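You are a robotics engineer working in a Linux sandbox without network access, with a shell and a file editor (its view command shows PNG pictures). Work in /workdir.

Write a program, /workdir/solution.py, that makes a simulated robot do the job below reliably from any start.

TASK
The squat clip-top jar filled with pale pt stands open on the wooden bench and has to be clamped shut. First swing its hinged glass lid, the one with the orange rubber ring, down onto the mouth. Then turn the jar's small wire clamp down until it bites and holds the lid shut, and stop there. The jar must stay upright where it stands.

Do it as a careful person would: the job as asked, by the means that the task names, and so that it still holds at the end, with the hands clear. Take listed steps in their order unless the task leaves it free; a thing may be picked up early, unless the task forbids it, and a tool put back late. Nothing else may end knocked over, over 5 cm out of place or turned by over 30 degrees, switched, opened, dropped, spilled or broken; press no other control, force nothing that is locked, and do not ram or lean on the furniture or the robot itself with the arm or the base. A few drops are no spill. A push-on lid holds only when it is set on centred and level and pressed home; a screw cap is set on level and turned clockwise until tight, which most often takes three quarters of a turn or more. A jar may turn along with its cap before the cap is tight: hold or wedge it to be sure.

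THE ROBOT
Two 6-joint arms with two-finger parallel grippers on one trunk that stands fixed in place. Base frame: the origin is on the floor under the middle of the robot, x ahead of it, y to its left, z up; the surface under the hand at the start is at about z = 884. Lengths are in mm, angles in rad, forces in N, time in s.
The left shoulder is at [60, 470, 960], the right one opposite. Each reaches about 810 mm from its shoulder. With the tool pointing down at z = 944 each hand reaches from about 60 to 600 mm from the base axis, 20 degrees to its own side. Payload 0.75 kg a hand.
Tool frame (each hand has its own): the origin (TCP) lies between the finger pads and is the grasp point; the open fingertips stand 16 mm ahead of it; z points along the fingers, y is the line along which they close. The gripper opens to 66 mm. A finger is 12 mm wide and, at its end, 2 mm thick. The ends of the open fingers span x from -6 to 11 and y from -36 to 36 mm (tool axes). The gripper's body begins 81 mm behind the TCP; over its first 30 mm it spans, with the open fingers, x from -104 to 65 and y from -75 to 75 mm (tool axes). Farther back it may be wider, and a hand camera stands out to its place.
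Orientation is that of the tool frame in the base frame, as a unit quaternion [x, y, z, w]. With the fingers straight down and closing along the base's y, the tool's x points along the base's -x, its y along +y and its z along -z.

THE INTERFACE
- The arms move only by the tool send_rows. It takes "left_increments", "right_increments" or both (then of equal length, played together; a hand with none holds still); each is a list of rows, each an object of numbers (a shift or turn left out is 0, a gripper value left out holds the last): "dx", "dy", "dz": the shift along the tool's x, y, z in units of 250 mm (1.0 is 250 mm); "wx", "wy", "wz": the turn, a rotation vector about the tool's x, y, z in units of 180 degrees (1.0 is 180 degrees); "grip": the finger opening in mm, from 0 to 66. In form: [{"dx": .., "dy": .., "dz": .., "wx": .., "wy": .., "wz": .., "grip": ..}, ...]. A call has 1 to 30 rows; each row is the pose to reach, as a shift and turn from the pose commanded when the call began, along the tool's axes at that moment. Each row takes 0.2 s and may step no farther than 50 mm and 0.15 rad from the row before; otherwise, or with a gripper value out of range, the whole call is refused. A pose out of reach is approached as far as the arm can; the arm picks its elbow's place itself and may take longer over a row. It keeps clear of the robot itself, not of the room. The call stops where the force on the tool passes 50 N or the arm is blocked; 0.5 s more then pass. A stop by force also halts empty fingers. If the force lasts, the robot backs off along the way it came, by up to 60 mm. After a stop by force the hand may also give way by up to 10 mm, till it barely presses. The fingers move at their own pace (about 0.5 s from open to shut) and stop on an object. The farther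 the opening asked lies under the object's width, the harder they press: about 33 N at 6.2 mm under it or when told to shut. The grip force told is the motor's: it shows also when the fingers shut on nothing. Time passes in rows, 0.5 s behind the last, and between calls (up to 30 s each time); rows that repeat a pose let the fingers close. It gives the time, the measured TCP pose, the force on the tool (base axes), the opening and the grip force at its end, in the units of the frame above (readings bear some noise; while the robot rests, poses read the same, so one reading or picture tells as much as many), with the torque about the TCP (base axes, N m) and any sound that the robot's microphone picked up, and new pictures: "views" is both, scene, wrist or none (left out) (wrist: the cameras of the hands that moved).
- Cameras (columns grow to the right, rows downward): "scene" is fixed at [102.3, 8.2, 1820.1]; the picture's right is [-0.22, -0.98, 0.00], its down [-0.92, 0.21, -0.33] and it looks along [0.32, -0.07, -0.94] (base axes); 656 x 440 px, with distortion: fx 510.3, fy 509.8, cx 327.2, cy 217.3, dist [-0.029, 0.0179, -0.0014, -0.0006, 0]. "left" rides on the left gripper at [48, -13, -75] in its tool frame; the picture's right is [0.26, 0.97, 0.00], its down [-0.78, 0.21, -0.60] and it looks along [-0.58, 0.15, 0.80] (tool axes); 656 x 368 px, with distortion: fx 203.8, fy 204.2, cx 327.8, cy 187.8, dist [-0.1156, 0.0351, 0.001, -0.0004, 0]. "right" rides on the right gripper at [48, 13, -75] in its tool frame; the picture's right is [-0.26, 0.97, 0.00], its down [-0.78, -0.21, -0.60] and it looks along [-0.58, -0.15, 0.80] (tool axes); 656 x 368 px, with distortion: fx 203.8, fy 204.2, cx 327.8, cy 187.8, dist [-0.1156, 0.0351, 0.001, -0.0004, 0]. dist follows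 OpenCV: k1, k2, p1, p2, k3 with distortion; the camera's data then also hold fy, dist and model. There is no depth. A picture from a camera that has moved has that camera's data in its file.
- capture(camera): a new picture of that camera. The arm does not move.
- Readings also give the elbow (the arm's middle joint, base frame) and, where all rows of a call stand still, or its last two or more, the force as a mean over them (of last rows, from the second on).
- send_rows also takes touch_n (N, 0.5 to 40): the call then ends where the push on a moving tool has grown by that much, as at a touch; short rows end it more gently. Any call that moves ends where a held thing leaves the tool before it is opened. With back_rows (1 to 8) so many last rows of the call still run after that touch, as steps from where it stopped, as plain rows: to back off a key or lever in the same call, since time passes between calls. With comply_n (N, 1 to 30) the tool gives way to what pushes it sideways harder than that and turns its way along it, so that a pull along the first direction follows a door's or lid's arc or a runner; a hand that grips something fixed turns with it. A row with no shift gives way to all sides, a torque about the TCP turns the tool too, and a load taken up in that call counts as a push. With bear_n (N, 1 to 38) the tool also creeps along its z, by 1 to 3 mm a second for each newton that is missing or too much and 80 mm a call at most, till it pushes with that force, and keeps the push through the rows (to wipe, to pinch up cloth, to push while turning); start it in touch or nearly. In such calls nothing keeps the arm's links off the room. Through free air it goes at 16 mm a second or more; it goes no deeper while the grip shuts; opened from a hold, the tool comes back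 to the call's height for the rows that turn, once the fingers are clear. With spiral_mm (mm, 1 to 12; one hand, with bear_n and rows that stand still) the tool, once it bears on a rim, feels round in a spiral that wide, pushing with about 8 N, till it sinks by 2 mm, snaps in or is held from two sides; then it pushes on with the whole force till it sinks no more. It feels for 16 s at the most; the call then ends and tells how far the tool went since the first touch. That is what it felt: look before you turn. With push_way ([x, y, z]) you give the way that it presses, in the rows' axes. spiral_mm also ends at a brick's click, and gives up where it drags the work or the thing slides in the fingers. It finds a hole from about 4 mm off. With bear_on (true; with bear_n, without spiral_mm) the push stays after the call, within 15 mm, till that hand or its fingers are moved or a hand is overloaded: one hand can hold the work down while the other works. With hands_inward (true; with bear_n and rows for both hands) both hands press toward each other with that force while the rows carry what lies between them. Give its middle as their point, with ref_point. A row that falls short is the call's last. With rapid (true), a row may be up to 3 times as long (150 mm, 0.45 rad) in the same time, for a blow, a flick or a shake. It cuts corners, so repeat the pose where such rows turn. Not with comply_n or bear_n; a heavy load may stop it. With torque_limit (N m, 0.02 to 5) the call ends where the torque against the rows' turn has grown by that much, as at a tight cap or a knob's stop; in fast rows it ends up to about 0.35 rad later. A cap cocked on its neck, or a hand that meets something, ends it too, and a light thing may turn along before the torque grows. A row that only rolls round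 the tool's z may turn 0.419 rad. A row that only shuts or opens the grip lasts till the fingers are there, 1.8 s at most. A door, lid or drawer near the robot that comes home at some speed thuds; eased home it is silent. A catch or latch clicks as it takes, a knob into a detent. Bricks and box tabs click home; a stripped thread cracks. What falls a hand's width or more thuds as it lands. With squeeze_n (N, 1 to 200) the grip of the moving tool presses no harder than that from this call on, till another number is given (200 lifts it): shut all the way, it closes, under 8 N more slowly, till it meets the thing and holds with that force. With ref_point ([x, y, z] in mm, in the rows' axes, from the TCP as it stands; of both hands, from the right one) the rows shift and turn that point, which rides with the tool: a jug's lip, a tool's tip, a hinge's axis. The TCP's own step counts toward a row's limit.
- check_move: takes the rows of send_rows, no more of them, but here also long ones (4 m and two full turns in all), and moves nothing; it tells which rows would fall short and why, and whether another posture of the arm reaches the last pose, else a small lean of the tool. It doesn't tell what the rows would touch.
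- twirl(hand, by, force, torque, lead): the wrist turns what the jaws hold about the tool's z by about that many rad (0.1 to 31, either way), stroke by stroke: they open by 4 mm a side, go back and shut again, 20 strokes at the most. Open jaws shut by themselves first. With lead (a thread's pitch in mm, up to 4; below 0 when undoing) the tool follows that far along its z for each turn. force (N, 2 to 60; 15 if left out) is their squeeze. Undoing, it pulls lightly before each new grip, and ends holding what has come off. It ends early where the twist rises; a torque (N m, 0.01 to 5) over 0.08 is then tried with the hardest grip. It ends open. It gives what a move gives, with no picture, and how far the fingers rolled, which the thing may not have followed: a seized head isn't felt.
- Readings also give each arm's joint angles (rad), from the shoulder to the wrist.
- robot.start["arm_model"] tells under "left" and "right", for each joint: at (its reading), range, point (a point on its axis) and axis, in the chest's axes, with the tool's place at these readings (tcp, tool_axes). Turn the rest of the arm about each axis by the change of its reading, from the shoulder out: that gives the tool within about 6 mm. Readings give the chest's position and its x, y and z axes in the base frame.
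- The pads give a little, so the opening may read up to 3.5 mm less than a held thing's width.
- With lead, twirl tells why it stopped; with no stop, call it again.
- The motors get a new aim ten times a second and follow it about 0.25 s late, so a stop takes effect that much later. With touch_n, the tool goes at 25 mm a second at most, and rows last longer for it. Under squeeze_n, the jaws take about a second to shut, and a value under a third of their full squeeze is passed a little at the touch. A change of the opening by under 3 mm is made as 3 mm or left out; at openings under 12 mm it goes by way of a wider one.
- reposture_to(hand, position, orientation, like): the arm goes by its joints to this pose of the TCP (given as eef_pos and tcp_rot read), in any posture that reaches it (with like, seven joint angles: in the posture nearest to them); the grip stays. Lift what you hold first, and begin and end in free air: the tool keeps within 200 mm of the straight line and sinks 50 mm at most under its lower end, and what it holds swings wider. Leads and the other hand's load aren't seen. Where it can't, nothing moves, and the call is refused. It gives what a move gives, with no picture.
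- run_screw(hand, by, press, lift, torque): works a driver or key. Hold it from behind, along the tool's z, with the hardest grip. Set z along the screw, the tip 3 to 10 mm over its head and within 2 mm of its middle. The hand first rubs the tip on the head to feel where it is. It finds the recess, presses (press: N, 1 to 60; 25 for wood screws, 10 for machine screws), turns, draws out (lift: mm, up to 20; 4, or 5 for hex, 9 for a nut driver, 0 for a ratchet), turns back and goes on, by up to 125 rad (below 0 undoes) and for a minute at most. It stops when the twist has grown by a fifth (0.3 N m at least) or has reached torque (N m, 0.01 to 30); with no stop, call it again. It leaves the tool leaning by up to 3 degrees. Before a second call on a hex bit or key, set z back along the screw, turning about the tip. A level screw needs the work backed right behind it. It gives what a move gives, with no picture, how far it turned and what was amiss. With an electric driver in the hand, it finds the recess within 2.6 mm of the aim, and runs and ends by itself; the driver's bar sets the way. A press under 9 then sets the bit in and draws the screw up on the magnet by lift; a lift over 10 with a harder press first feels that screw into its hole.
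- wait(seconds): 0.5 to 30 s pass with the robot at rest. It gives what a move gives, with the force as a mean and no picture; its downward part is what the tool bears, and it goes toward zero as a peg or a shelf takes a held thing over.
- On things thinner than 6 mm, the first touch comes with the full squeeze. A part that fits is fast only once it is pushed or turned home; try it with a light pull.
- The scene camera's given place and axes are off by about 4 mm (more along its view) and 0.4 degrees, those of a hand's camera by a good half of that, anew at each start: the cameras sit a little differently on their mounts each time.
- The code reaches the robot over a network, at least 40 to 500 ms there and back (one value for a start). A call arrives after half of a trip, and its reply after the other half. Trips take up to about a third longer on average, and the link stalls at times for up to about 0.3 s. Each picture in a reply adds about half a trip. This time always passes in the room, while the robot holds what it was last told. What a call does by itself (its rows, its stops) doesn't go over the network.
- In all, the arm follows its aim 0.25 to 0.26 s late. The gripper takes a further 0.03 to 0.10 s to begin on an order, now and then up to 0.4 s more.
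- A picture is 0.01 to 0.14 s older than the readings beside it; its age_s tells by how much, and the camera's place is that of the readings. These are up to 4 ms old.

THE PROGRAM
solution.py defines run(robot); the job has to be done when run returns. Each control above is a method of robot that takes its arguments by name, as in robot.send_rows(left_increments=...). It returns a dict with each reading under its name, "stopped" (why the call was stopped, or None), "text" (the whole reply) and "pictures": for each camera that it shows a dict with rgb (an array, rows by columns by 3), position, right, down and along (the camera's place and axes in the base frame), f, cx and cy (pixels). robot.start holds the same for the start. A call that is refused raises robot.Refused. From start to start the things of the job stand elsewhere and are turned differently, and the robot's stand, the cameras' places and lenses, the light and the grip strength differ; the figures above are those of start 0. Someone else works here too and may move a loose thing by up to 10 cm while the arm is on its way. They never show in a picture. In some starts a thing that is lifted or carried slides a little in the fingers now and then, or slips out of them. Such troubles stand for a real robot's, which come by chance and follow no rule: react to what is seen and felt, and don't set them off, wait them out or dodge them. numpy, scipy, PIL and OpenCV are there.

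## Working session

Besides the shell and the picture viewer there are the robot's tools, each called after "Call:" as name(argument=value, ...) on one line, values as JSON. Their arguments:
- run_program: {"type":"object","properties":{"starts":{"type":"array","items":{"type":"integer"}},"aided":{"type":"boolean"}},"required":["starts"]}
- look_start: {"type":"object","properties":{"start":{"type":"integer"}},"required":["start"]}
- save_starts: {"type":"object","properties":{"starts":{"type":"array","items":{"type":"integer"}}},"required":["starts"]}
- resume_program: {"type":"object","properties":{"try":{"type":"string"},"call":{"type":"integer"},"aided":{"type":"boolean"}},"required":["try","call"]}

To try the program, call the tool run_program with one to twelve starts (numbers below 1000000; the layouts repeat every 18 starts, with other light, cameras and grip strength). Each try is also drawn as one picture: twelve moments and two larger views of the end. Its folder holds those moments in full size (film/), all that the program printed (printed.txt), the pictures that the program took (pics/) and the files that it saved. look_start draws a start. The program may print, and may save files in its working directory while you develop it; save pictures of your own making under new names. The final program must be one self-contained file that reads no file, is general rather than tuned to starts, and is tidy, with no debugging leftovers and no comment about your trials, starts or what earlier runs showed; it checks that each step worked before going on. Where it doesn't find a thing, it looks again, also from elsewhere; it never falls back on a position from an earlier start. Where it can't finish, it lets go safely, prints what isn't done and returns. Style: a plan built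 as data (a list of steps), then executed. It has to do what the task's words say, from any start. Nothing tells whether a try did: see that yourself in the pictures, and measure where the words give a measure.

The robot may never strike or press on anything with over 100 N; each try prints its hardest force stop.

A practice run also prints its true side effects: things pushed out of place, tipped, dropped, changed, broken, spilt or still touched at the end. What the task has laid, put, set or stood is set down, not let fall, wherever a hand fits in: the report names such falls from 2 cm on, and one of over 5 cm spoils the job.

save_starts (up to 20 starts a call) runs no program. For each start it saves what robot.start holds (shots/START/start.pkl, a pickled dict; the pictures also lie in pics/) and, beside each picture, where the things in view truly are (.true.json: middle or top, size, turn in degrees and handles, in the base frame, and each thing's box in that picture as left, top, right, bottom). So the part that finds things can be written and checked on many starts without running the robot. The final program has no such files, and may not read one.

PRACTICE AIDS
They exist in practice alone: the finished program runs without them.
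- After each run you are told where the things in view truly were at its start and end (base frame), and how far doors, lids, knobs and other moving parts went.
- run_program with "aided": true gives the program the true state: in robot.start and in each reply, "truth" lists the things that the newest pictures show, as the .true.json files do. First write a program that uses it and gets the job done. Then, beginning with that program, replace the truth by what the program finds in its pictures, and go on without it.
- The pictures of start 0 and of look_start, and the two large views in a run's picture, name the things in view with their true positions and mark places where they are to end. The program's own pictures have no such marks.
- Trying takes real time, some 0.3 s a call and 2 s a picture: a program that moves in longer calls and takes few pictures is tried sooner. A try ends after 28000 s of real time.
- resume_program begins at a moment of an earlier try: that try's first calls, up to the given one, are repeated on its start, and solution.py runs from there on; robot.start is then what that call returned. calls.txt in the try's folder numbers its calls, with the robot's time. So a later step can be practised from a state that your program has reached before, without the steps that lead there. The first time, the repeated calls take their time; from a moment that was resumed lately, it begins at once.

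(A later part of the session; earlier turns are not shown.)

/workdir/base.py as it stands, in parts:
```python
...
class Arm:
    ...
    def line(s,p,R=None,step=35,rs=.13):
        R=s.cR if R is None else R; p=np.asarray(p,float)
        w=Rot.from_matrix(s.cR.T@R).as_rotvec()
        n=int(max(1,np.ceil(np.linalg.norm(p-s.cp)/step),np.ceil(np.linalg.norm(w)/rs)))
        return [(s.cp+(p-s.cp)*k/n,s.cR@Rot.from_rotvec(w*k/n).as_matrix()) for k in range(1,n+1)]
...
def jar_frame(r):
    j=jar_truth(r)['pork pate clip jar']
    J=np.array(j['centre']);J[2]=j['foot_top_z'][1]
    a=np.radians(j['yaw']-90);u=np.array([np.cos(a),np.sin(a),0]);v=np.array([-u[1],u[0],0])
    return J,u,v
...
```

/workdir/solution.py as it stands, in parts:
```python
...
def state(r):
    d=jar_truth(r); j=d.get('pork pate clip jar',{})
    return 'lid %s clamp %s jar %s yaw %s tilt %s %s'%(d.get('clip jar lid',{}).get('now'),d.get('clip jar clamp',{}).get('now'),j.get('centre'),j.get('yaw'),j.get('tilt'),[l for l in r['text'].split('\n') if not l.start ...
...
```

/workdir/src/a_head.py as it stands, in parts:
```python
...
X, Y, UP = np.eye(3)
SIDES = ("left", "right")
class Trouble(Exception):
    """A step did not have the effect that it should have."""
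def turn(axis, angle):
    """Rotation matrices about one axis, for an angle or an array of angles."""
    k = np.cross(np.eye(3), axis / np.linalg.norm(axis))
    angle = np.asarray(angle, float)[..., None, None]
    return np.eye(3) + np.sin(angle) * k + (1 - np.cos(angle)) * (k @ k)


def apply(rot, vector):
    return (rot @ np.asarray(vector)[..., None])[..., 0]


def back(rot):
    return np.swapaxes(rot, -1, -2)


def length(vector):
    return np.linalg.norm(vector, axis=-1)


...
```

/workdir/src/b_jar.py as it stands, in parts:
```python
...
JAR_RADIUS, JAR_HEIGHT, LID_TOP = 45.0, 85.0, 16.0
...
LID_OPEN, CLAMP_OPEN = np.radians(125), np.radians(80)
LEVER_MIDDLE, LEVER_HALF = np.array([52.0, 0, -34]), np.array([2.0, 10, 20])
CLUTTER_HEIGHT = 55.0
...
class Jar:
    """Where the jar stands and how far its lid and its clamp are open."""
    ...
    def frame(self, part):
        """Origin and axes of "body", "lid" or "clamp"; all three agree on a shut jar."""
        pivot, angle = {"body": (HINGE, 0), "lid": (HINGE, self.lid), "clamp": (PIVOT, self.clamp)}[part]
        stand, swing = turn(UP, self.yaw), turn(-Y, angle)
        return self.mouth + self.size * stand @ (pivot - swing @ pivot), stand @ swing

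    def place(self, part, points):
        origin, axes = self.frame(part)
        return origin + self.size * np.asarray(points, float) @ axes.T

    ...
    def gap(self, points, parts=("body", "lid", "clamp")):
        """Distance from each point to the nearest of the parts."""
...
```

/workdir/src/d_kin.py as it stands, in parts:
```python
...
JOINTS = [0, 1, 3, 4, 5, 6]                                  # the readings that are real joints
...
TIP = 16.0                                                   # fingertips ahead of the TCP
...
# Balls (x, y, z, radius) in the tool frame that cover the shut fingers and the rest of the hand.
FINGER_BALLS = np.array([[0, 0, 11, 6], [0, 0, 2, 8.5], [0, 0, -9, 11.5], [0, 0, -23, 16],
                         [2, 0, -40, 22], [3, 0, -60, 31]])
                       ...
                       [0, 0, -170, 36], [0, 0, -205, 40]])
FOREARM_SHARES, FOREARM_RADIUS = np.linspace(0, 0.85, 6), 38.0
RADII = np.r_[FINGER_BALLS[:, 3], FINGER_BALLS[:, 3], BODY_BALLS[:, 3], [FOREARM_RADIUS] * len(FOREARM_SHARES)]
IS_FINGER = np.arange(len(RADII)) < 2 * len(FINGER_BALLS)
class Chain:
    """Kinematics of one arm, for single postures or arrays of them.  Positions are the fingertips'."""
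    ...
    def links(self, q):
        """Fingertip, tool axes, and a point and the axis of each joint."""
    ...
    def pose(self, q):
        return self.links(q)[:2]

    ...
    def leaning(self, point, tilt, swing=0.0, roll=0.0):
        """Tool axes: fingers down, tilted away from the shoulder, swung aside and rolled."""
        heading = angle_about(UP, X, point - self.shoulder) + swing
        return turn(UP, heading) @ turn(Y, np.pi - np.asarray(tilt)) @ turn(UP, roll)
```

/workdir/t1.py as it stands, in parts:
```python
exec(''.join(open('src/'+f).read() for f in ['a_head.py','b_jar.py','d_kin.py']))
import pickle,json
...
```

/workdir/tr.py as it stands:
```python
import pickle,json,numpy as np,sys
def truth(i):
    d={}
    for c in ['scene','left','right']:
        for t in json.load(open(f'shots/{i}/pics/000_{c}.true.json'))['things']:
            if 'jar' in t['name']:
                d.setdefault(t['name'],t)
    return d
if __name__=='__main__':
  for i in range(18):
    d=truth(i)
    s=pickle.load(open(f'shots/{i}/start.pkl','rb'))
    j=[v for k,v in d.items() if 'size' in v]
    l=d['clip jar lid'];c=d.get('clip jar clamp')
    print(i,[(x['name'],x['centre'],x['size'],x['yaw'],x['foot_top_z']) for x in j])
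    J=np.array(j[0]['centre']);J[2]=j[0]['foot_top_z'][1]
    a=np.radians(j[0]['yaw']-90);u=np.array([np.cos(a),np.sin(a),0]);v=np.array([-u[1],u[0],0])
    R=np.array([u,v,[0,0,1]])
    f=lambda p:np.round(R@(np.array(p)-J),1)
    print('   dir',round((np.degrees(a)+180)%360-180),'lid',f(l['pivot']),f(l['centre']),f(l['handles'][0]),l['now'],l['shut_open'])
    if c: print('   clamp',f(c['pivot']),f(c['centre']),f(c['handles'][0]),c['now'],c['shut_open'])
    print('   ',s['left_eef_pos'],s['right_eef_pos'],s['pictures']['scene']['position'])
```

View /workdir/pics/s.png

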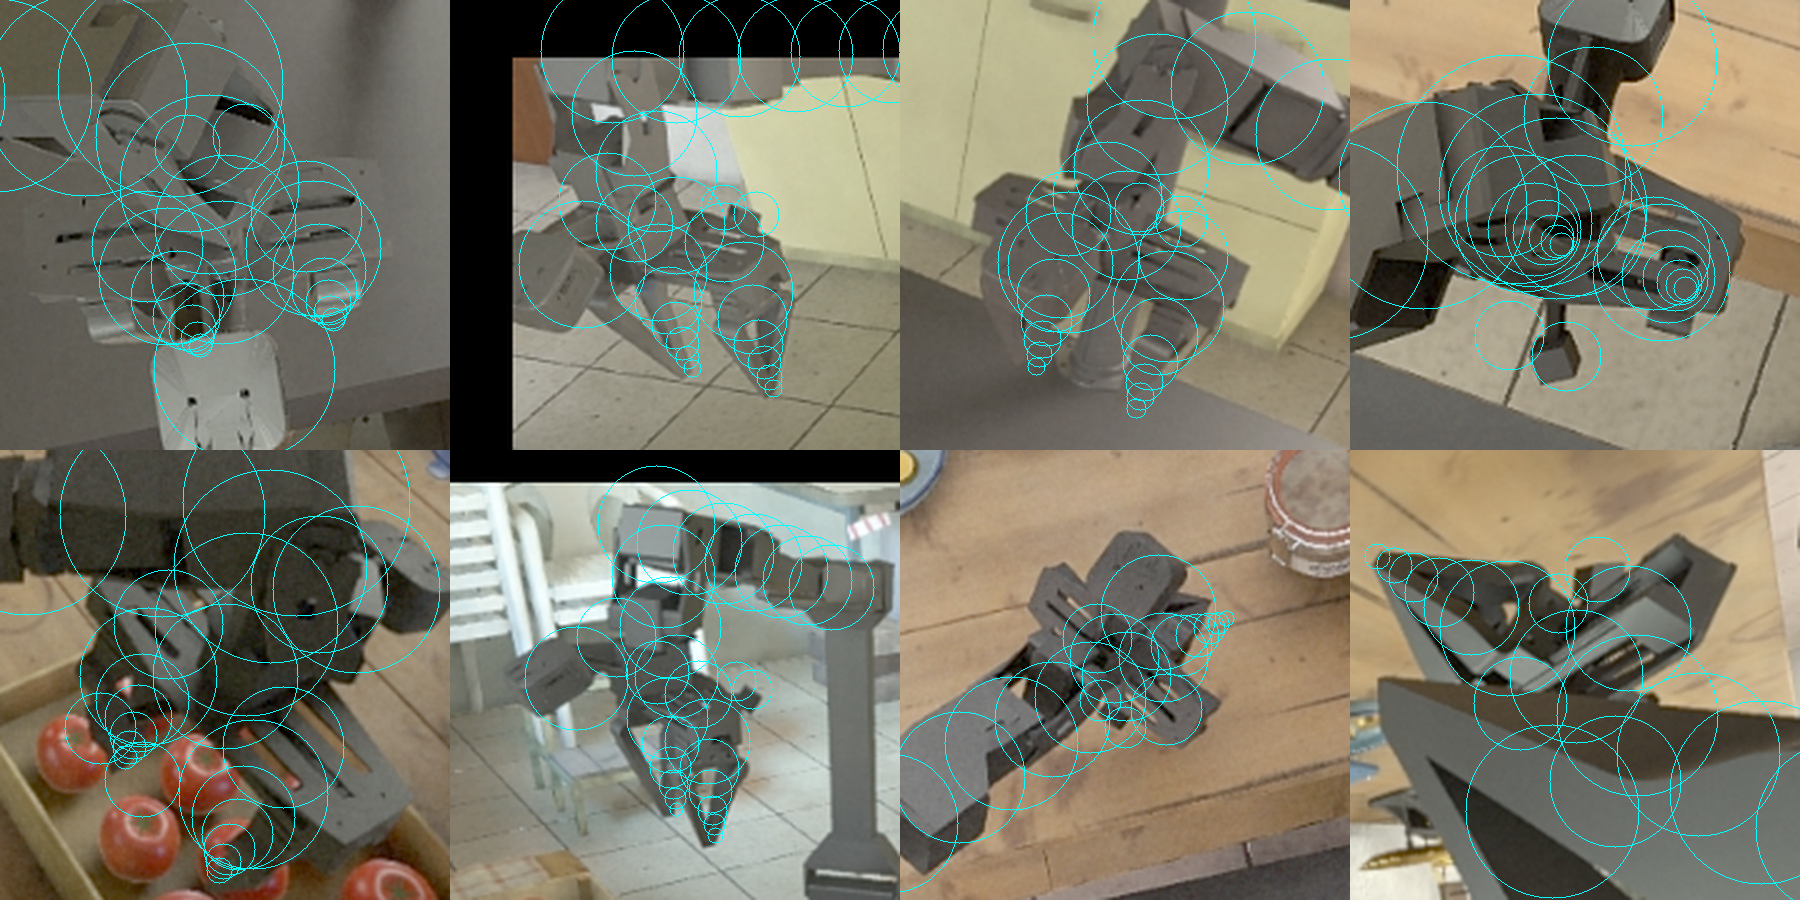

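```bash
cd /workdir; python3 - <<'E'
s=open('src/d_kin.py').read()
a=s.index('FINGER_BALLS = ');b=s.index('FOREARM_SHARES,')
s=s[:a]+'''FINGER_BALLS = np.array([[0, 0, 11, 6], [0, 0, 2, 9], [0, 0, -9, 12], [0, 0, -23, 17],
                         [0, 0, -40, 23], [0, 0, -60, 33]])
BODY_BALLS = np.array([[0, -56, -95, 25], [0, -25, -97, 28], [0, 25, -97, 28], [0, 56, -95, 25],
                       [54, -13, -84, 15], [54, 13, -84, 15], [-92, 0, -125, 36], [-48, 0, -135, 26],
                       [0, 0, -135, 36], [0, 0, -170, 36], [0, 0, -205, 40]])
'''+s[b:]
open('src/d_kin.py','w').write(s)
E
cat > src/e_hand.py <<'E'
JOINT_DRAG = np.array([3, 15, 9, 4, 4, 4]) / 1000            # lag of a moving joint behind its command
JOINT_SAG = np.array([0, 0, -5, 0, -2, 0]) / 1000
JOINT_STIFFNESS = np.array([300, 250, 415, 100, 250, 100]) * 1000


class Hand:
    """Drives one arm through postures and makes up for the friction and sag of its joints."""

    def __init__(self, robot, side):
        self.robot, self.side, self.chain = robot, side, Chain(robot.start, side)
        self.read(robot.start)
        self.aim, self.sent = self.q, self.q
        self.sag, self.heading = JOINT_SAG.copy(), np.zeros(6)
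        self.offset = np.zeros(3)                            # true minus read place of the fingertips
        self.heard = ""

    def read(self, reply):
        self.q = np.array(reply[f"{self.side}_joint angles"])[JOINTS]
        self.opening = reply[f"{self.side}_finger_gap"]
        self.tip, self.tool = self.chain.pose(self.q)

    def balls(self):
        return self.chain.balls(self.q, self.opening)

    def posture(self, tip, tool):
        """The posture, or postures, that truly bring the fingertips there."""
        q = self.chain.posture(tip - self.offset, tool)
        if np.min(self.chain.slack(q)) < -0.05:
            raise Trouble(f"the {self.side} hand cannot reach its place")
        return q

    def divide(self, postures, step, twist):
        """The same way in pieces of at most that length and that turn, without its first posture."""
        pieces = []
        for a, b in zip(postures, postures[1:]):
            tips, tools = self.chain.pose(np.linspace(a, b, 9))
            turns = Rotation.from_matrix(back(tools[:-1]) @ tools[1:]).magnitude()
            count = 8 * max(length(np.diff(tips, axis=0)).max() / step, turns.max() / twist)
            pieces += list(np.linspace(a, b, int(count) + 2)[1:])
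        return pieces

    def move(self, postures, step=22.0, press=None, free=True):
        """Go through the postures, `step` mm a row; with `press`, end up pushing with that force."""
        last, commands = self.q, []
        for q in self.divide([self.aim, *postures], step, 0.11):
            self.heading = np.clip(self.heading + (q - last) / 0.0015, -1, 1)
            commands.append(q + self.sag + JOINT_DRAG * self.heading)
            last = q
        if press is not None:
            tip, _, points, axes = self.chain.links(last)
            give = np.cross(axes, tip - points) @ press / JOINT_STIFFNESS
            commands += self.divide([commands[-1], commands[-1] + give], step, 0.11)
        self.aim = last
        self.send(self.divide([self.sent, *commands, commands[-1]], 44.0, 0.14))
        if free:
            self.sag += 0.6 * np.clip(self.aim - self.q, -0.02, 0.02) * (np.abs(self.heading) > 0.9)

    def grip(self, opening):
        if abs(self.opening - opening) > 5:
            self.send([self.sent] * 4, grip=opening)
        if abs(self.opening - opening) > 8:
            raise Trouble(f"the {self.side} fingers did not follow")

    def send(self, commands, **fingers):
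        for first in range(0, len(commands), 30):
            batch = np.array([self.sent, *commands[first:first + 30]])
            tips, tools = self.chain.pose(batch)
            centres = tips - TIP * tools[..., 2]
            shifts = (centres[1:] - centres[0]) @ tools[0] / 250
            turns = Rotation.from_matrix(tools[0].T @ tools[1:]).as_rotvec() / np.pi
            rows = [dict(zip(("dx", "dy", "dz", "wx", "wy", "wz"), row), **fingers)
                    for row in np.hstack([shifts, turns]).tolist()]
            reply = self.robot.send_rows(**{f"{self.side}_increments": rows})
            self.read(reply)
            self.sent = batch[-1]
            self.heard += " ".join(line for line in reply["text"].splitlines() if line.startswith("heard"))
            if reply["stopped"] or np.abs(self.q - self.sent).max() > 0.15:
                self.aim = self.sent = self.q
                raise Trouble(f"the {self.side} arm was held up ({reply['stopped'] or 'it fell short'})")


E
cat > src/f_plan.py <<'E'
# ---------------------------------------------------------------------------- choosing the moves

# Points on the outside of the shut fingers, from the fingertips, in tool axes.
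FINGER_HULL = np.array([[i * (6 + 0.24 * depth), j * (2 + 0.3 * depth), -depth]
                        for depth in (0, 4, 8, 13, 19, 26, 34, 44, 56, 70)
                        for i in (-1, 0, 1) for j in (-1, 0, 1) if i or j])
LID_ANGLES = np.radians(np.linspace(125, 9, 12))
CLAMP_ANGLES = np.radians(np.linspace(80, 10, 8))
# Tilts, swings and rolls of a hand (see Chain.leaning) from which one is picked for each job.
STANCES = np.radians(list(itertools.product(range(10, 81, 7), range(-75, 76, 15), range(-150, 151, 30))))


def stroke(jar, part, angles, tool):
    """Fingertip places at which the fingers just touch the outside of the part, angle by angle."""
    spot, normal = {"lid": ([15, 0, LID_TOP], UP), "clamp": (LEVER_MIDDLE + [2, 0, -8], X)}[part]
    tips = []
    for angle in angles:
        posed = replace(jar, **{part: angle})
        axes = posed.frame(part)[1].T @ tool
        tip = spot + 5 * axes[..., 2] * (1 - normal)
        hull = tip[..., None, :] + FINGER_HULL @ back(axes)
        over = length(hull[..., :2]) < JAR_RADIUS if part == "lid" else np.abs(hull[..., 1]) < LEVER_HALF[1] + 2
        lift = np.where(over, (spot - hull) @ normal, 0).max(-1)
        tips.append(posed.place(part, tip + lift[..., None] * normal))
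    return tips


def lid_way(jar, tool):
    """From behind the open lid, over the hinge down to the mouth, and up again."""
    tips = stroke(jar, "lid", LID_ANGLES, tool)
    return np.array([tips[0] - 30 * turn(UP, jar.yaw) @ X - 8 * UP, *tips, tips[-1] + 30 * UP])


def clamp_way(jar, tool):
    """From above the lever down to where it begins to bite."""
    tips = stroke(jar, "clamp", CLAMP_ANGLES, tool)
    return np.array([tips[0] + 5 * turn(UP, jar.yaw) @ X + 25 * UP, *tips])


def hold_way(jar, tool):
    """From above the shut lid down onto its middle."""
    lift = -(FINGER_HULL @ back(tool))[..., 2].min(-1)
    tip = jar.place("body", LID_TOP * UP) + lift[..., None] * UP
    return np.array([tip + 35 * UP, tip])


def view_point(jar, tool):
    """The fingertip place from which the hand's camera sees the whole jar between the open fingers."""
    focus, distance = ([-25, 0, 10], 140) if jar.lid > 1 else ([30, 0, -8], 105)
    return jar.place("body", focus) - apply(tool, [15, 0, distance])


def clearance(balls, jar, touched=(), other=None):
    """The least room between an arm and the jar, whatever stands on the bench, and the other arm."""
    room = jar.gap(balls) - RADII - 16
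    parts = [part for part in ("body", "lid", "clamp") if part not in touched]
    room[..., IS_FINGER] = jar.gap(balls[..., IS_FINGER, :], parts) - RADII[IS_FINGER]
    aside = length((balls - jar.place("body", [30, 0, 0]))[..., :2])
    floor = jar.bench + np.interp(aside, [60, 90], [15, CLUTTER_HEIGHT])
    least = np.minimum(room, balls[..., 2] - RADII - floor).min(-1)
    return least if other is None else np.minimum(least, distance_between(balls, other) - 20)


def distance_between(balls, other):
    """The least distance between two arms; fingers may come nearer to each other than bodies."""
    apart = length(balls[..., :, None, :] - other[..., None, :, :]) - RADII[:, None] - RADII
    return (apart + 10 * IS_FINGER[:, None] + 10 * IS_FINGER).min((-1, -2))


def rate_stances(chain, jar, way, touched):
    """Tool axes, cost and the arm's balls along the way, for each stance that can follow the way."""
    tools = chain.leaning(jar.mouth, *STANCES.T)
    q = chain.posture(np.concatenate([way(jar, tools), view_point(jar, tools)[None]]), tools)
    slack = chain.slack(q).min(0)
    able = (slack > 0.04) & (np.ptp(np.nan_to_num(q), axis=0).max(-1) < 1.5)
    tools, q, slack, (_, swing, roll) = tools[able], q[:, able], slack[able], STANCES[able].T
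    balls = chain.balls(q)
    room = clearance(balls, jar, touched).min(0)
    beyond = (balls[..., 0] + RADII).max((0, -1), initial=0) - jar.mouth[0]
    cost = (12 * np.maximum(0.3 - slack, 0) + 0.1 * np.maximum(15 - room, 0) + 0.5 * np.maximum(3 - room, 0)
            + 0.02 * np.maximum(beyond - 90, 0) + 0.6 * swing ** 2 + 0.15 * np.abs(roll))
    return tools, cost, balls


def choose_lid_stance(hands, jar):
    """The hand and the tool axes that meet the back of the open lid most squarely."""
    options = []
    for hand in hands:
        tools, cost, _ = rate_stances(hand.chain, jar, lid_way, ["lid"])
        facing = -tools[..., 2] @ replace(jar, lid=LID_OPEN).frame("lid")[1][:, 2]
        options += zip(cost + 5 * np.maximum(0.3 - facing, 0), itertools.repeat(hand), tools)
    if not options:
        raise Trouble("the lid is out of reach")
    return min(options, key=lambda option: option[0])[1:]


def choose_clamp_stances(hands, jar):
    """(hand, tool axes) for the clamp and for the lid, such that the two arms keep apart."""
    options = []
    for pusher, holder in (hands, hands[::-1]):
        tools, cost, balls = rate_stances(pusher.chain, jar, clamp_way, ["clamp"])
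        cost += 8 * np.maximum(0.45 + tools[..., 2] @ turn(UP, jar.yaw) @ X, 0)
        holds, hold_cost, hold_balls = rate_stances(holder.chain, jar, hold_way, ["lid"])
        hold_cost += 2 * (1 + holds[:, 2, 2])
        best = np.argsort(hold_cost)[:150]
        for i in np.argsort(cost)[:40 if len(best) else 0]:
            apart = distance_between(balls[[0, -2, -1], i][:, None], hold_balls[1, best]).min(0)
            apart = np.minimum(apart, distance_between(balls[-1, i], hold_balls[:, best]).min(0))
            total = cost[i] + hold_cost[best] + 0.04 * np.maximum(70 - apart, 0) + 0.3 * np.maximum(40 - apart, 0)
            options.append((total.min(), (pusher, tools[i]), (holder, holds[best[total.argmin()]])))
    if not options:
        raise Trouble("the jar is out of reach of the two hands")
    return min(options, key=lambda option: option[0])[1:]


def rest_posture(chain):
    """Drawn back high over the bench's edge, out of the way of the other arm and the cameras."""
    tip = chain.shoulder + [220, -np.sign(chain.shoulder[1]) * 130, 190]
    return chain.posture(tip, chain.leaning(tip, 0.3))


def route(hand, goal, jar, other):
    """The shortest of some ways to the goal that keeps clear of the jar and of the other arm."""
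    chain = hand.chain

    def detours(q):
        tip, tool = chain.pose(q)
        away = (tip - jar.mouth) * [1, 1, 0]
        away /= max(length(away), 30)
        shifts = [-70 * tool[:, 2], 40 * away - 70 * tool[:, 2], 30 * away + 70 * UP - 30 * tool[:, 2],
                  110 * UP - 60 * tool[:, 2]]
        return [[]] + [[via] for via in chain.posture(tip + shifts, tool) if chain.slack(via) > 0]

    ends = clearance(chain.balls(np.array([hand.aim, goal]), hand.opening), jar, other=other.balls())
    options = []
    for legs in itertools.product(detours(hand.aim), ([], [rest_posture(chain)]), detours(goal)):
        way = [hand.aim, *itertools.chain(*legs), goal]
        balls = chain.balls(np.vstack([np.linspace(a, b, 14) for a, b in zip(way, way[1:])]), hand.opening)
        travel = np.r_[0, np.cumsum(length(np.diff(balls, axis=0)).max(-1))]
        wanted = np.minimum(np.minimum(ends[0] + 0.1 * travel, ends[1] + 0.1 * (travel[-1] - travel)), 25)
        lacking = np.max(wanted - clearance(balls, jar, other=other.balls()))
        options.append((travel[-1] + 100 * max(lacking - 2, 0), lacking, way[1:]))
    return min(options, key=lambda option: option[0])[1:]


E
cat > t2.py <<'E'
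exec(''.join(open('src/'+f).read() for f in ['a_head.py','b_jar.py','d_kin.py','e_hand.py','f_plan.py']))
import pickle,time,types
from tr import truth
def st(h,jar,tool):
    T=h.chain.leaning(jar.mouth,*STANCES.T);i=np.abs(T-tool).sum((1,2)).argmin();return h.side[0]+str(np.degrees(STANCES[i]).round().astype(int))
for i in range(18):
    s=pickle.load(open(f'shots/{i}/start.pkl','rb'));j=truth(i)['pork pate clip jar']
    jar=Jar(np.array([*j['centre'][:2],j['foot_top_z'][1]]),np.radians(j['yaw']-90))
    H=[Hand(types.SimpleNamespace(start=s),x) for x in SIDES];t=time.time()
    h,T=choose_lid_stance(H,jar);q=h.posture(lid_way(jar,T),T)
    o='%2d lid %-16s face %5.2f room %3.0f sl %.2f'%(i,st(h,jar,T),-T[:,2]@jar.frame('lid')[1][:,2],clearance(h.chain.balls(q),jar,['lid']).min(),h.chain.slack(q).min())
    h.aim=h.posture(view_point(jar,T),T);ot=[x for x in H if x is not h][0];ot.q=rest_posture(ot.chain);h.opening=0
    l,w=route(h,q[0],jar,ot);o+=' rt %.0f %d'%(l,len(w))
    jar=replace(jar,lid=0)
    (h,T),(g,G)=choose_clamp_stances(H,jar);q=h.posture(clamp_way(jar,T),T);qg=g.posture(hold_way(jar,G),G)
    print(o,'| clamp %-16s face %5.2f room %3.0f sl %.2f | hold %-16s apart %.0f  t %.1f'%(st(h,jar,T),-T[:,2]@jar.frame('body')[1][:,0],clearance(h.chain.balls(q),jar,['clamp']).min(),h.chain.slack(q).min(),st(g,jar,G),distance_between(h.chain.balls(q),g.chain.balls(qg[1])).min(),time.time()-t))
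E
python3 t2.py
```

```text
 0 lid r[ 45  15 150]   face -0.14 room  22 sl 0.34 rt -2 2 | clamp l[ 38   0 -30]   face  0.61 room  16 sl 0.32 | hold r[31 30 30]      apart 66  t 2.4
 1 lid l[ 73 -45 120]   face  0.10 room  13 sl 0.34 rt 0 2 | clamp r[ 45  30 -60]   face  0.10 room   6 sl 0.48 | hold l[ 52 -30 -30]   apart 67  t 2.4
 2 lid r[  73   30 -120] face  0.17 room   5 sl 0.46 rt 0 2 | clamp l[ 45 -30  60]   face  0.10 room   6 sl 0.30 | hold r[ 45  15 -60]   apart 62  t 2.5
 3 lid r[ 73 -30 -30]   face -0.01 room  15 sl 0.38 rt 0 2 | clamp l[ 38 -15 -30]   face  0.59 room  15 sl 0.40 | hold r[38 15 30]      apart 74  t 2.3
 4 lid l[80 15 30]      face  0.05 room  11 sl 0.29 rt 0 2 | clamp l[ 38 -45  60]   face  0.47 room  16 sl 0.45 | hold r[38 15 30]      apart 71  t 2.7
 5 lid r[73 30 30]      face -0.08 room  18 sl 0.63 rt 0 2 | clamp l[  45    0 -120] face  0.59 room   6 sl 0.37 | hold r[31 30  0]      apart 64  t 2.0
 6 lid r[80 15 30]      face  0.05 room  10 sl 0.29 rt 0 2 | clamp l[ 38   0 -30]   face  0.61 room  16 sl 0.35 | hold r[45 30  0]      apart 67  t 2.4
 7 lid r[ 80 -15 -60]   face  0.15 room   8 sl 0.27 rt 2 1 | clamp r[ 45  45 -60]   face  0.48 room   6 sl 0.34 | hold l[ 31 -15 -30]   apart 71  t 2.9
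 8 lid l[31 15  0]      face -0.23 room  15 sl 0.31 rt -2 2 | clamp l[ 45 -30  60]   face  0.08 room   6 sl 0.35 | hold r[66 15  0]      apart 66  t 1.3
 9 lid r[  73   30 -120] face  0.10 room  12 sl 0.40 rt 0 2 | clamp l[ 38 -60  60]   face  0.40 room  15 sl 0.33 | hold r[38  0 30]      apart 73  t 2.6
10 lid r[ 80 -15 -30]   face  0.08 room   8 sl 0.30 rt 0 2 | clamp r[ 38  45 -60]   face  0.45 room  16 sl 0.54 | hold l[ 38 -15 -30]   apart 75  t 2.5
11 lid r[80 15 30]      face  0.05 room  10 sl 0.31 rt 0 2 | clamp l[ 38 -15 -60]   face  0.51 room  16 sl 0.31 | hold r[38 30  0]      apart 69  t 2.5
12 lid r[  73   30 -120] face  0.14 room   8 sl 0.48 rt 0 2 | clamp r[ 38  75 -30]   face  0.23 room  11 sl 0.53 | hold l[52  0 30]      apart 58  t 2.5
13 lid l[  73   30 -120] face  0.06 room  18 sl 0.38 rt 0 2 | clamp r[38 15 30]      face  0.55 room  14 sl 0.38 | hold l[ 38 -15   0]   apart 70  t 2.5
14 lid l[ 73 -30  30]   face -0.04 room  18 sl 0.37 rt 0 2 | clamp r[  38    0 -120] face  0.53 room  16 sl 0.39 | hold l[ 24 -45   0]   apart 51  t 2.5
15 lid r[73 30  0]      face -0.10 room  17 sl 0.42 rt 0 2 | clamp l[38 15 90]      face  0.57 room  14 sl 0.35 | hold r[38 45  0]      apart 61  t 2.5
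16 lid l[80 30 60]      face  0.20 room   6 sl 0.45 rt 2 1 | clamp l[ 38 -30  90]   face  0.38 room  15 sl 0.45 | hold r[38  0 30]      apart 77  t 2.6
17 lid l[80 30 30]      face  0.03 room  10 sl 0.29 rt 0 2 | clamp l[ 38 -30   0]   face  0.48 room  15 sl 0.53 | hold r[45 15 30]      apart 70  t 1.6
```

```bash
cd /workdir; cat > dbg.py <<'E'

import pickle as _pk
LOG=[];TXT=[]
def say(*a): TXT.append(' '.join(map(str,a)))
def tdict(r): return {t['name']:t for t in r.get('truth',[]) if 'jar' in t['name']}
def tstate(r):
    d=tdict(r); j=d.get('pork pate clip jar',{})
    return 'lid %s clamp %s jar %s yaw %s tilt %s %s'%(d.get('clip jar lid',{}).get('now'),d.get('clip jar clamp',{}).get('now'),j.get('centre'),j.get('yaw'),j.get('tilt'),[l for l in r['text'].split('\n') if not l.startswith(('left_','right_','chest','t:','left joints','right joints'))])
class Spy:
    def __init__(s,robot): s.r=robot; s.start=robot.start; s.Refused=robot.Refused; s.last=robot.start; s.state=robot.start; s.tag=''
    def send_rows(s,**kw):
        r=s.r.send_rows(**kw); s.last=s.state=r; side=list(kw)[0].split('_')[0]
        say('  ',side,len(list(kw.values())[0]),r[side+'_eef_pos'],r[side+'_ft_force'],tstate(r)); return r
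    def wait(s,**kw):
        r=s.r.wait(**kw); s.last=s.state=r; say('   wait',tstate(r)); return r
    def capture(s,**kw):
        r=s.r.capture(**kw); s.last=r; c=kw['camera']
        LOG.append(dict(tag=s.tag,camera=c,pic=r['pictures'][c],truth=tdict(r),state={k:v for k,v in s.state.items() if k.startswith(('left','right'))})); return r
def run(robot):
    spy=Spy(robot)
    try: _run(spy)
    finally:
        _pk.dump(dict(start={k:v for k,v in robot.start.items() if k!='pictures'},log=LOG),open('log.pkl','wb')); open('log.txt','w').write('\n'.join(TXT)+'\n')
E
cat > aided.py <<'E'
def true_jar(robot,old=None):
    d=tdict(robot.last)
    if 'pork pate clip jar' in d:
        j=d['pork pate clip jar']; m=np.array([*j['centre'][:2],j['foot_top_z'][1]]); yaw=np.radians(j['yaw']-90)
    elif 'clip jar lid' in d:
        l=d['clip jar lid']; yaw=np.arctan2(l['axis'][1],l['axis'][0])+np.pi/2; m=l['pivot']-turn(UP,yaw)@HINGE
    else: return old
    return Jar(m,yaw) if old is None else replace(old,mouth=m,yaw=yaw)
def _run(robot):
    H=[Hand(robot,s) for s in SIDES]; jar=true_jar(robot)
    def other(h): return H[1-H.index(h)]
    def go(h,q):
        l,w=route(h,q,jar,other(h)); say('route',h.side,round(l,1),len(w)); h.move(w)
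    def snap(tag,*cs):
        robot.tag=tag
        for c in cs: robot.capture(camera=c)
    h,T=choose_lid_stance(H,jar)
    go(other(h),rest_posture(other(h).chain))
    go(h,h.posture(view_point(jar,T),T)); snap('open','scene',h.side); jar=true_jar(robot,jar)
    h.grip(0); q=h.posture(lid_way(jar,T),T); go(h,q[0]); say('lid')
    h.move(q[1:3],step=5,free=False);h.move(q[3:6],step=5,free=False);h.move(q[6:9],step=5,free=False);h.move(q[9:],step=7,free=False)
    jar=replace(true_jar(robot,jar),lid=0)
    (p,T),(g,G)=choose_clamp_stances(H,jar)
    for x,t in sorted([(p,T),(g,G)],key=lambda a:a[0] is not h):
        go(x,x.posture(view_point(jar,t),t)); x.grip(OPEN)
    snap('shut','scene',g.side,p.side); jar=true_jar(robot,jar)
    g.grip(0); qg=g.posture(hold_way(jar,G),G); go(g,qg[0]); say('hold')
    g.move(qg[1:],step=4,press=-16*UP,free=False); say('hold err',(g.tip-g.chain.pose(g.aim)[0]).round(1))
    snap('held',p.side); jar=true_jar(robot,jar)
    p.grip(0); way=clamp_way(jar,T); q=p.posture(way,T); go(p,q[0]); say('clamp'); p.heard=''
    for a in (q[1:3],q[3:6],q[6:]): p.move(a,step=3,free=False)
    u=turn(UP,jar.yaw)@X
    for d in range(3,25,3):
        if 'click' in p.heard: break
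        p.move([p.posture(way[-1]-u*d,T)],step=1.5,free=False); say('push',d,(p.tip-p.chain.pose(p.aim)[0]).round(1))
    print('click' in p.heard,d)
    p.move([p.posture(way[-1]+u*20-15*T[:,2],T)],step=5)
    go(p,p.posture(view_point(jar,T),T)); 
    g.move(qg[::-1],step=5); jar=replace(jar,clamp=0);go(g,g.posture(view_point(jar,G),G));p.grip(OPEN);g.grip(OPEN)
    snap('done','scene',g.side,p.side)
E
cat src/[abdef]_*.py aided.py dbg.py > solution.py
```

```text
(no output)
```

Call:
run_program(starts=[1,5,8,12], aided=true)

```text
start 1: the program ran to its end; ended at 101 s after 44 calls; force stops 0; side effects: none; picture: runs/010_start1/film.png
truly, at the start (base frame, mm): clip jar lid middle [429.0, -6.0, 995.0], turned to 125.0 degrees (shut 0.0, open 125.0); clip jar clamp middle [569.0, -69.0, 940.0], turned to 80.0 degrees (shut 0.0, open 80.0); pork pate clip jar middle [506.0, -40.0, 913.0], turned 66.0 degrees; tomato middle [415.0, -315.0, 898.0], turned -121.0 degrees; tomato middle [480.0, -292.0, 899.0], turned -91.0 degrees; tomato middle [428.0, -388.0, 898.0], turned 10.0 degrees; tomato middle [493.0, -360.0, 899.0], turned 176.0 degrees; tomato middle [545.0, -314.0, 900.0], turned 17.0 degrees; tomato middle [422.0, -458.0, 900.0], turned -169.0 degrees
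truly, at the end (base frame, mm): clip jar lid middle [488.0, -27.0, 964.0], turned to -0.0 degrees (shut 0.0, open 125.0); clip jar clamp middle [534.0, -56.0, 923.0], turned to 6.4 degrees (shut 0.0, open 80.0); pork pate clip jar middle [488.0, -27.0, 913.0], turned 58.0 degrees; kernel bowl middle [645.0, -177.0, 894.0], turned -173.0 degrees; tomato middle [480.0, -292.0, 899.0], turned -91.0 degrees; tomato middle [545.0, -314.0, 900.0], turned 17.0 degrees; tomato middle [415.0, -315.0, 898.0], turned -121.0 degrees; stoned cherry dish middle [660.0, 208.0, 889.0], turned -173.0 degrees; tomato middle [493.0, -360.0, 899.0], turned 176.0 degrees; cherry stoner plunger middle [744.0, 218.0, 1126.0], slid to -0.0 (shut 0.0, open 58.0); tomato middle [428.0, -388.0, 898.0], turned 10.0 degrees; tomato middle [557.0, -413.0, 900.0], turned 58.0 degrees; crown cap middle [606.0, 313.0, 878.0], turned -173.0 degrees; tomato middle [484.0, -428.0, 900.0], turned -51.0 degrees; crown cap dish middle [585.0, 330.0, 880.0], turned -173.0 degrees; tomato tray middle [488.0, -427.0, 896.0], turned -83.0 degrees
truly, parts that move: clip jar lid turns from 0 (shut) to 125 (open) degrees: 125 at the start, -0 to 125 on the way, -0 at the end; clip jar clamp turns from 0 (shut) to 80 (open) degrees: 80 at the start, 4.6 to 80 on the way, 6.4 at the end; cherry stoner plunger slides from 0 (shut) to 58 (open) mm: -0 at the start, -0 to -0 on the way, -0 at the end; walnut cracker lever turns from 0 (shut) to 77 (open) degrees: -0 at the start, -0 to -0 on the way, -0 at the end; tomato mill crank turns from 0 (shut) to 360 (open) degrees: -0 at the start, -0 to -0 on the way, -0 at the end
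False 24

start 5: the program ran to its end; ended at 93 s after 42 calls; force stops 0; side effects: none; picture: runs/010_start5/film.png
truly, at the start (base frame, mm): clip jar lid middle [481.0, -251.0, 998.0], turned to 125.0 degrees (shut 0.0, open 125.0); clip jar clamp middle [347.0, -175.0, 943.0], turned to 80.0 degrees (shut 0.0, open 80.0); tomato middle [338.0, -393.0, 901.0], turned -131.0 degrees; tomato middle [406.0, -382.0, 903.0], turned -101.0 degrees; pork pate clip jar middle [408.0, -210.0, 916.0], turned -120.0 degrees; tomato middle [339.0, -468.0, 902.0], turned 0.0 degrees; tomato middle [408.0, -451.0, 902.0], turned 167.0 degrees; tomato middle [467.0, -415.0, 903.0], turned 8.0 degrees; tomato middle [322.0, -536.0, 903.0], turned -179.0 degrees; tomato middle [388.0, -517.0, 903.0], turned -61.0 degrees; tomato tray middle [392.0, -516.0, 899.0], turned -93.0 degrees; tomato middle [380.0, -585.0, 902.0], turned 112.0 degrees; juice bottle middle [643.0, 482.0, 986.0], turned -167.0 degrees; kernel bowl middle [588.0, -296.0, 897.0], turned 177.0 degrees; tomato middle [348.0, -647.0, 902.0], turned 112.0 degrees
truly, at the end (base frame, mm): clip jar lid middle [410.0, -211.0, 967.0], turned to -0.0 degrees (shut 0.0, open 125.0); clip jar clamp middle [362.0, -185.0, 926.0], turned to 6.9 degrees (shut 0.0, open 80.0); pork pate clip jar middle [410.0, -211.0, 916.0], turned -118.0 degrees; tomato middle [406.0, -382.0, 903.0], turned -101.0 degrees; tomato middle [338.0, -393.0, 901.0], turned -131.0 degrees; tomato middle [467.0, -415.0, 903.0], turned 8.0 degrees; tomato middle [408.0, -451.0, 902.0], turned 167.0 degrees; tomato middle [339.0, -468.0, 902.0], turned 0.0 degrees; kernel bowl middle [588.0, -296.0, 897.0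], turned 177.0 degrees; tomato middle [388.0, -517.0, 903.0], turned -61.0 degrees; tomato tray middle [392.0, -516.0, 899.0], turned -93.0 degrees; tomato middle [322.0, -536.0, 903.0], turned -179.0 degrees; tomato middle [380.0, -585.0, 902.0], turned 112.0 degrees; stoned cherry dish middle [668.0, 80.0, 892.0], turned 177.0 degrees; crown cap middle [595.0, 196.0, 881.0], turned 177.0 degrees; tomato mill crank middle [746.0, -443.0, 958.0], turned to -0.0 degrees (shut 0.0, open 360.0)
truly, parts that move: clip jar lid turns from 0 (shut) to 125 (open) degrees: 125 at the start, -0 to 125 on the way, -0 at the end; clip jar clamp turns from 0 (shut) to 80 (open) degrees: 80 at the start, 5.5 to 80 on the way, 6.9 at the end; tomato mill crank turns from 0 (shut) to 360 (open) degrees: -0 at the start, -0 to -0 on the way, -0 at the end; walnut cracker lever turns from 0 (shut) to 77 (open) degrees: -0 at the start, -0 to -0 on the way, -0 at the end
False 24

start 8: the program ran to its end; ended at 99 s after 42 calls; force stops 0; side effects: none; picture: runs/010_start8/film.png
truly, at the start (base frame, mm): clip jar lid middle [491.0, 46.0, 998.0], turned to 125.0 degrees (shut 0.0, open 125.0); clip jar clamp middle [625.0, 119.0, 943.0], turned to 80.0 degrees (shut 0.0, open 80.0); tomato middle [355.0, -217.0, 901.0], turned -133.0 degrees; tomato middle [424.0, -208.0, 902.0], turned -103.0 degrees; tomato middle [353.0, -292.0, 901.0], turned -2.0 degrees; tomato middle [423.0, -277.0, 901.0], turned 165.0 degrees; tomato middle [483.0, -243.0, 902.0], turned 6.0 degrees; tomato middle [334.0, -360.0, 902.0], turned 179.0 degrees; tomato middle [401.0, -342.0, 902.0], turned -63.0 degrees; tomato tray middle [405.0, -342.0, 899.0],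 turned -95.0 degrees; pork pate clip jar middle [564.0, 86.0, 916.0], turned 119.0 degrees; tomato middle [475.0, -342.0, 902.0], turned 47.0 degrees; kernel bowl middle [608.0, -128.0, 896.0], turned 175.0 degrees; tomato middle [390.0, -411.0, 902.0], turned 110.0 degrees
truly, at the end (base frame, mm): clip jar lid middle [564.0, 85.0, 967.0], turned to -0.0 degrees (shut 0.0, open 125.0); clip jar clamp middle [612.0, 110.0, 925.0], turned to 6.8 degrees (shut 0.0, open 80.0); pork pate clip jar middle [564.0, 85.0, 916.0], turned 118.0 degrees; kernel bowl middle [608.0, -128.0, 896.0], turned 175.0 degrees; stoned cherry dish middle [700.0, 245.0, 892.0], turned 175.0 degrees; cherry stoner plunger middle [785.0, 238.0, 1129.0], slid to -0.0 (shut 0.0, open 58.0); crown cap middle [631.0, 363.0, 880.0], turned 175.0 degrees; tomato middle [424.0, -208.0, 902.0], turned -103.0 degrees; crown cap middle [668.0, 360.0, 880.0], turned 175.0 degrees; crown cap dish middle [651.0, 380.0, 883.0], turned 175.0 degrees; tomato middle [483.0, -243.0, 902.0], turned 6.0 degrees; crown cap middle [634.0, 400.0, 880.0], turned 175.0 degrees; crown cap middle [671.0, 397.0, 880.0], turned 175.0 degrees; tomato middle [355.0, -217.0, 901.0], turned -133.0 degrees; tomato middle [423.0, -277.0, 901.0], turned 165.0 degrees; walnut cracker lever middle [867.0, -10.0, 1107.0], turned to -0.0 degrees (shut 0.0, open 77.0)
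truly, parts that move: clip jar lid turns from 0 (shut) to 125 (open) degrees: 125 at the start, -0 to 125 on the way, -0 at the end; clip jar clamp turns from 0 (shut) to 80 (open) degrees: 80 at the start, 5.8 to 80 on the way, 6.8 at the end; cherry stoner plunger slides from 0 (shut) to 58 (open) mm: -0 at the start, -0 to -0 on the way, -0 at the end; walnut cracker lever turns from 0 (shut) to 77 (open) degrees: -0 at the start, -0 to -0 on the way, -0 at the end
False 24

start 12: the program ran to its end; ended at 87 s after 37 calls; force stops 0; side effects: none; picture: runs/010_start12/film.png
truly, at the start (base frame, mm): clip jar lid middle [325.0, -166.0, 1010.0], turned to 125.0 degrees (shut 0.0, open 125.0); clip jar clamp middle [478.0, -153.0, 955.0], turned to 80.0 degrees (shut 0.0, open 80.0); tomato middle [306.0, -450.0, 913.0], turned -132.0 degrees; tomato middle [375.0, -440.0, 914.0], turned -102.0 degrees; pork pate clip jar middle [409.0, -159.0, 928.0], turned 95.0 degrees; tomato middle [434.0, -475.0, 914.0], turned 6.0 degrees; tomato middle [375.0, -509.0, 913.0], turned 165.0 degrees; tomato middle [305.0, -524.0, 913.0], turned -1.0 degrees; kernel bowl middle [559.0, -359.0, 908.0], turned 176.0 degrees; tomato middle [353.0, -575.0, 914.0], turned -62.0 degrees; juice bottle middle [634.0, 417.0, 998.0], turned -169.0 degrees; tomato middle [286.0, -592.0, 914.0], turned 179.0 degrees; tomato tray middle [357.0, -574.0, 911.0], turned -94.0 degrees; tomato middle [427.0, -573.0, 914.0], turned 47.0 degrees; tomato middle [343.0, -643.0, 914.0], turned 110.0 degrees; tomato middle [412.0, -645.0, 915.0], turned -178.0 degrees
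truly, at the end (base frame, mm): clip jar lid middle [411.0, -157.0, 979.0], turned to -0.0 degrees (shut 0.0, open 125.0); clip jar clamp middle [462.0, -153.0, 937.0], turned to -0.0 degrees (shut 0.0, open 80.0); pork pate clip jar middle [411.0, -157.0, 928.0], turned 95.0 degrees; kernel bowl middle [559.0, -359.0, 908.0], turned 176.0 degrees; tomato middle [375.0, -440.0, 914.0], turned -102.0 degrees; tomato middle [434.0, -475.0, 914.0], turned 6.0 degrees; stoned cherry dish middle [648.0, 15.0, 904.0], turned 176.0 degrees; tomato middle [306.0, -450.0, 913.0], turned -132.0 degrees; crown cap middle [579.0, 132.0, 892.0], turned 176.0 degrees; tomato middle [375.0, -509.0, 913.0], turned 165.0 degrees; crown cap middle [615.0, 129.0, 892.0], turned 176.0 degrees; crown cap dish middle [598.0, 149.0, 895.0], turned 176.0 degrees; crown cap middle [581.0, 169.0, 892.0], turned 176.0 degrees; cherry stoner plunger middle [733.0, 8.0, 1141.0], slid to -0.0 (shut 0.0, open 58.0); walnut cracker lever middle [817.0, -239.0, 1119.0], turned to -0.0 degrees (shut 0.0, open 77.0); crown cap middle [618.0, 166.0, 892.0], turned 176.0 degrees
truly, parts that move: clip jar lid turns from 0 (shut) to 125 (open) degrees: 125 at the start, -0 to 125 on the way, -0 at the end; clip jar clamp turns from 0 (shut) to 80 (open) degrees: 80 at the start, -0 to 80 on the way, -0 at the end; cherry stoner plunger slides from 0 (shut) to 58 (open) mm: -0 at the start, -0 to -0 on the way, -0 at the end; tomato mill crank turns from 0 (shut) to 360 (open) degrees: -0 at the start, -0 to -0 on the way, -0 at the end; walnut cracker lever turns from 0 (shut) to 77 (open) degrees: -0 at the start, -0 to -0 on the way, -0 at the end
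True 6
```

```bash
cd /workdir; cat runs/010_start1/log.txt | sed 's/\.0\b//g'; for i in 5 8 12; do echo; grep -E "hold err|push|heard" runs/010_start$i/log.txt | sed 's/\.0\b//g'; done
```

```text
route right 0 1
   right 13 [274.7, -345, 1166.8] [6.9, 5.7, 11.3] lid 125 clamp 80 jar [506, -40, 913] yaw 66 tilt 0 []
route left -9.8 2
   left 30 [479.9, 171, 1068] [3.3, 0.6, 5.5] lid 125 clamp 80 jar [506, -40, 913] yaw 66 tilt 0 []
   left 5 [480, 123.2, 1001.4] [0.9, 0.5, 5.3] lid 125 clamp 80 jar [506, -40, 913] yaw 66 tilt 0 []
   left 4 [480.1, 123.3, 999.5] [-0.5, 1.5, 3.9] lid 125 clamp 80 jar [506, -40, 913] yaw 66 tilt 0 []
route left 0 2
   left 10 [381.2, 27.4, 993.9] [-12.5, 10.5, 2] lid 125 clamp 80 jar [506, -40, 913] yaw 66 tilt 0 []
lid
   left 12 [416.9, 10.3, 1010] [-16.6, 10.5, -0.2] lid 96.7 clamp 80 jar [506, -40, 913] yaw 66 tilt 0 []
   left 10 [448.3, -3.4, 1027.3] [-18, 10.4, -0.2] lid 79.5 clamp 79.9 jar [506, -40, 913] yaw 66 tilt 0 []
   left 10 [484.6, -19.2, 1022.7] [-20.3, 13.4, -1.7] lid 65.5 clamp 79.9 jar [506, -40, 913] yaw 66 tilt 0 []
   left 14 [518.8, -35, 1008.7] [-3, 1.1, -8] lid -0 clamp 79.9 jar [506, -40, 913] yaw 66 tilt 0 ['heard: thud']
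route left 0.4 1
   left 30 [524.4, 27.3, 1020.2] [24.3, -16.5, 2.2] lid -0 clamp 79.9 jar [506, -40, 913] yaw 66 tilt 0 []
   left 4 [525.8, 34.9, 1022.2] [24.1, -15.7, 2] lid -0 clamp 79.9 jar [506, -40, 913] yaw 66 tilt 0 []
   left 4 [526.3, 35.5, 1022.1] [25.4, -15.1, 2.9] lid -0 clamp 79.9 jar [506, -40, 913] yaw 66 tilt 0 []
route right -32.2 1
   right 21 [495.1, -120, 1033.4] [-16.3, -8.3, -3.5] lid -0 clamp 79.9 jar [506, -40, 913] yaw 66 tilt 0 []
   left 4 [525.4, 36, 1021.8] [17.5, -10, -0.2] lid -0 clamp 79.9 jar [506, -40, 913] yaw 66 tilt 0 []
route left -12 1
   left 5 [502.9, -27.2, 1027.4] [-20.4, 17.9, -4.1] lid -0 clamp 79.9 jar [506, -40, 913] yaw 66 tilt 0 []
hold
   left 20 [500.3, -28.5, 972] [-1.4, 1.6, 11.2] lid -0 clamp 79.9 jar [506, -40, 913] yaw 66 tilt 0 []
hold err [ -3.   -0.6 -14.6]
   right 4 [496.8, -119.8, 1034] [-16.7, -7.5, -5.2] lid -0 clamp 79.9 jar [506, -40, 913] yaw 66 tilt 0 []
route right -0.6 1
   right 7 [580.3, -79.1, 975.5] [-25.3, -14, -4.9] lid -0 clamp 79.9 jar [506, -40, 913] yaw 66 tilt 0 []
clamp
   right 13 [574, -76.2, 944.1] [7.1, 3, 6.3] lid -0 clamp 39.7 jar [506, -40, 913] yaw 66 tilt 0 []
   right 7 [571.7, -76.2, 933.6] [8.1, 2.9, 4.5] lid -0 clamp 17.1 jar [506, -40, 913] yaw 66 tilt 0 []
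   right 7 [569.2, -75.9, 922.4] [25.1, 9.5, 1.6] lid -0 clamp 5 jar [506, -40, 913] yaw 65 tilt 0 []
   right 4 [568.7, -76.5, 922] [20.9, 8.1, -1.1] lid -0 clamp 4.8 jar [505, -40, 913] yaw 65 tilt 0 []
push 3 [ 5.7 -3.1 -2.6]
   right 4 [564.9, -76.4, 921.7] [25.6, 8.8, -0.1] lid -0 clamp 4.9 jar [502, -39, 913] yaw 64 tilt 0 []
push 6 [ 4.3 -4.  -3.7]
   right 4 [562, -75.2, 921.1] [24.7, 8.2, 0.5] lid -0 clamp 5 jar [500, -37, 913] yaw 63 tilt 0 []
push 9 [ 5.5 -4.9 -3.4]
   right 4 [559, -72.9, 920.5] [21.7, 7.3, -0.4] lid -0 clamp 5.1 jar [497, -34, 913] yaw 62 tilt 0 []
push 12 [ 5.  -3.8 -3.3]
   right 3 [555.9, -72.4, 920] [24.7, 8.6, 0.5] lid -0 clamp 5 jar [495, -33, 913] yaw 61 tilt 0 []
push 15 [ 3.8 -3.3 -4.5]
   right 4 [555.5, -72.3, 919.9] [25.8, 8.1, 1.1] lid -0 clamp 4.6 jar [495, -33, 913] yaw 61 tilt 0 []
push 18 [ 6.6 -5.2 -4.2]
   right 4 [550.8, -69.8, 919.7] [24.6, 9.6, -0.8] lid -0 clamp 5 jar [491, -29, 913] yaw 59 tilt 0 []
push 21 [ 4.7 -3.7 -5.3]
   right 4 [548.6, -69.2, 919.4] [23.8, 9, -0.1] lid -0 clamp 4.8 jar [489, -28, 913] yaw 58 tilt 0 []
push 24 [ 4.7 -4.2 -4.5]
   right 11 [580.2, -89.4, 932.9] [-23.7, -9.8, -1.6] lid -0 clamp 6.4 jar [488, -27, 913] yaw 58 tilt 0 []
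route right 0.8 1
   right 8 [498.6, -124.7, 1034.4] [19.5, 8.4, 1.6] lid -0 clamp 6.4 jar [488, -27, 913] yaw 58 tilt 0 []
   left 11 [504, -28.6, 1012.4] [-1.3, 0.6, -9.3] lid -0 clamp 6.4 jar [488, -27, 913] yaw 58 tilt 0 []
route left -12 1
   left 5 [523.5, 34.5, 1031.2] [23.7, -16.9, 1.9] lid -0 clamp 6.4 jar [488, -27, 913] yaw 58 tilt 0 []
   right 4 [496.7, -125.1, 1033.2] [12.3, 6.9, -2.4] lid -0 clamp 6.4 jar [488, -27, 913] yaw 58 tilt 0 []
   left 4 [522.2, 35, 1031.4] [23.8, -15.4, 4.1] lid -0 clamp 6.4 jar [488, -27, 913] yaw 58 tilt 0 []

   right 10 [427.4, -233.9, 1029.1] [16.5, 1.7, -1.8] lid -0 clamp 79.9 jar [408, -210, 916] yaw -120 tilt 0 ['heard: thud']
hold err [ 0.4 -0.4 -1.8]
push 3 [ 0.9  0.9 -2.5]
push 6 [-0.6  0.4 -2.9]
push 9 [-1.4 -0.5 -3.3]
push 12 [-3.7 -0.6 -2.7]
push 15 [-5.7 -1.9 -2.6]
push 18 [-7.7 -3.  -3.2]
push 21 [-9.7 -3.9 -2.7]
push 24 [-11.9  -4.4  -2.5]

   left 10 [539.3, 73.9, 1034.4] [-20.2, 18.5, -9.8] lid -0 clamp 79.9 jar [564, 86, 916] yaw 119 tilt 0 ['heard: thud']
hold err [4.5 1.  8.9]
push 3 [ -1.9  -1.2 -10.1]
push 6 [-2.4 -1.1 -9.7]
push 9 [-1.2  0.2 -9.5]
push 12 [ 0.9  1.9 -8.8]
push 15 [ 2.4  3.6 -9.3]
push 18 [ 3.6  6.2 -9.6]
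push 21 [ 5.6  8.9 -8.8]
push 24 [ 7.   9.5 -8.3]

   right 10 [380.7, -171.2, 1035.9] [-11.9, -4.1, -1] lid -0 clamp 79.9 jar [409, -159, 928] yaw 95 tilt 0 ['heard: thud']
hold err [-1.3  0.   0.7]
   right 4 [480.2, -159.2, 934.9] [28.2, 9.7, 0.7] lid -0 clamp -0 jar [411, -157, 928] yaw 95 tilt 0 ['heard: click']
push 3 [ 3.  -1.7 -3.6]
```

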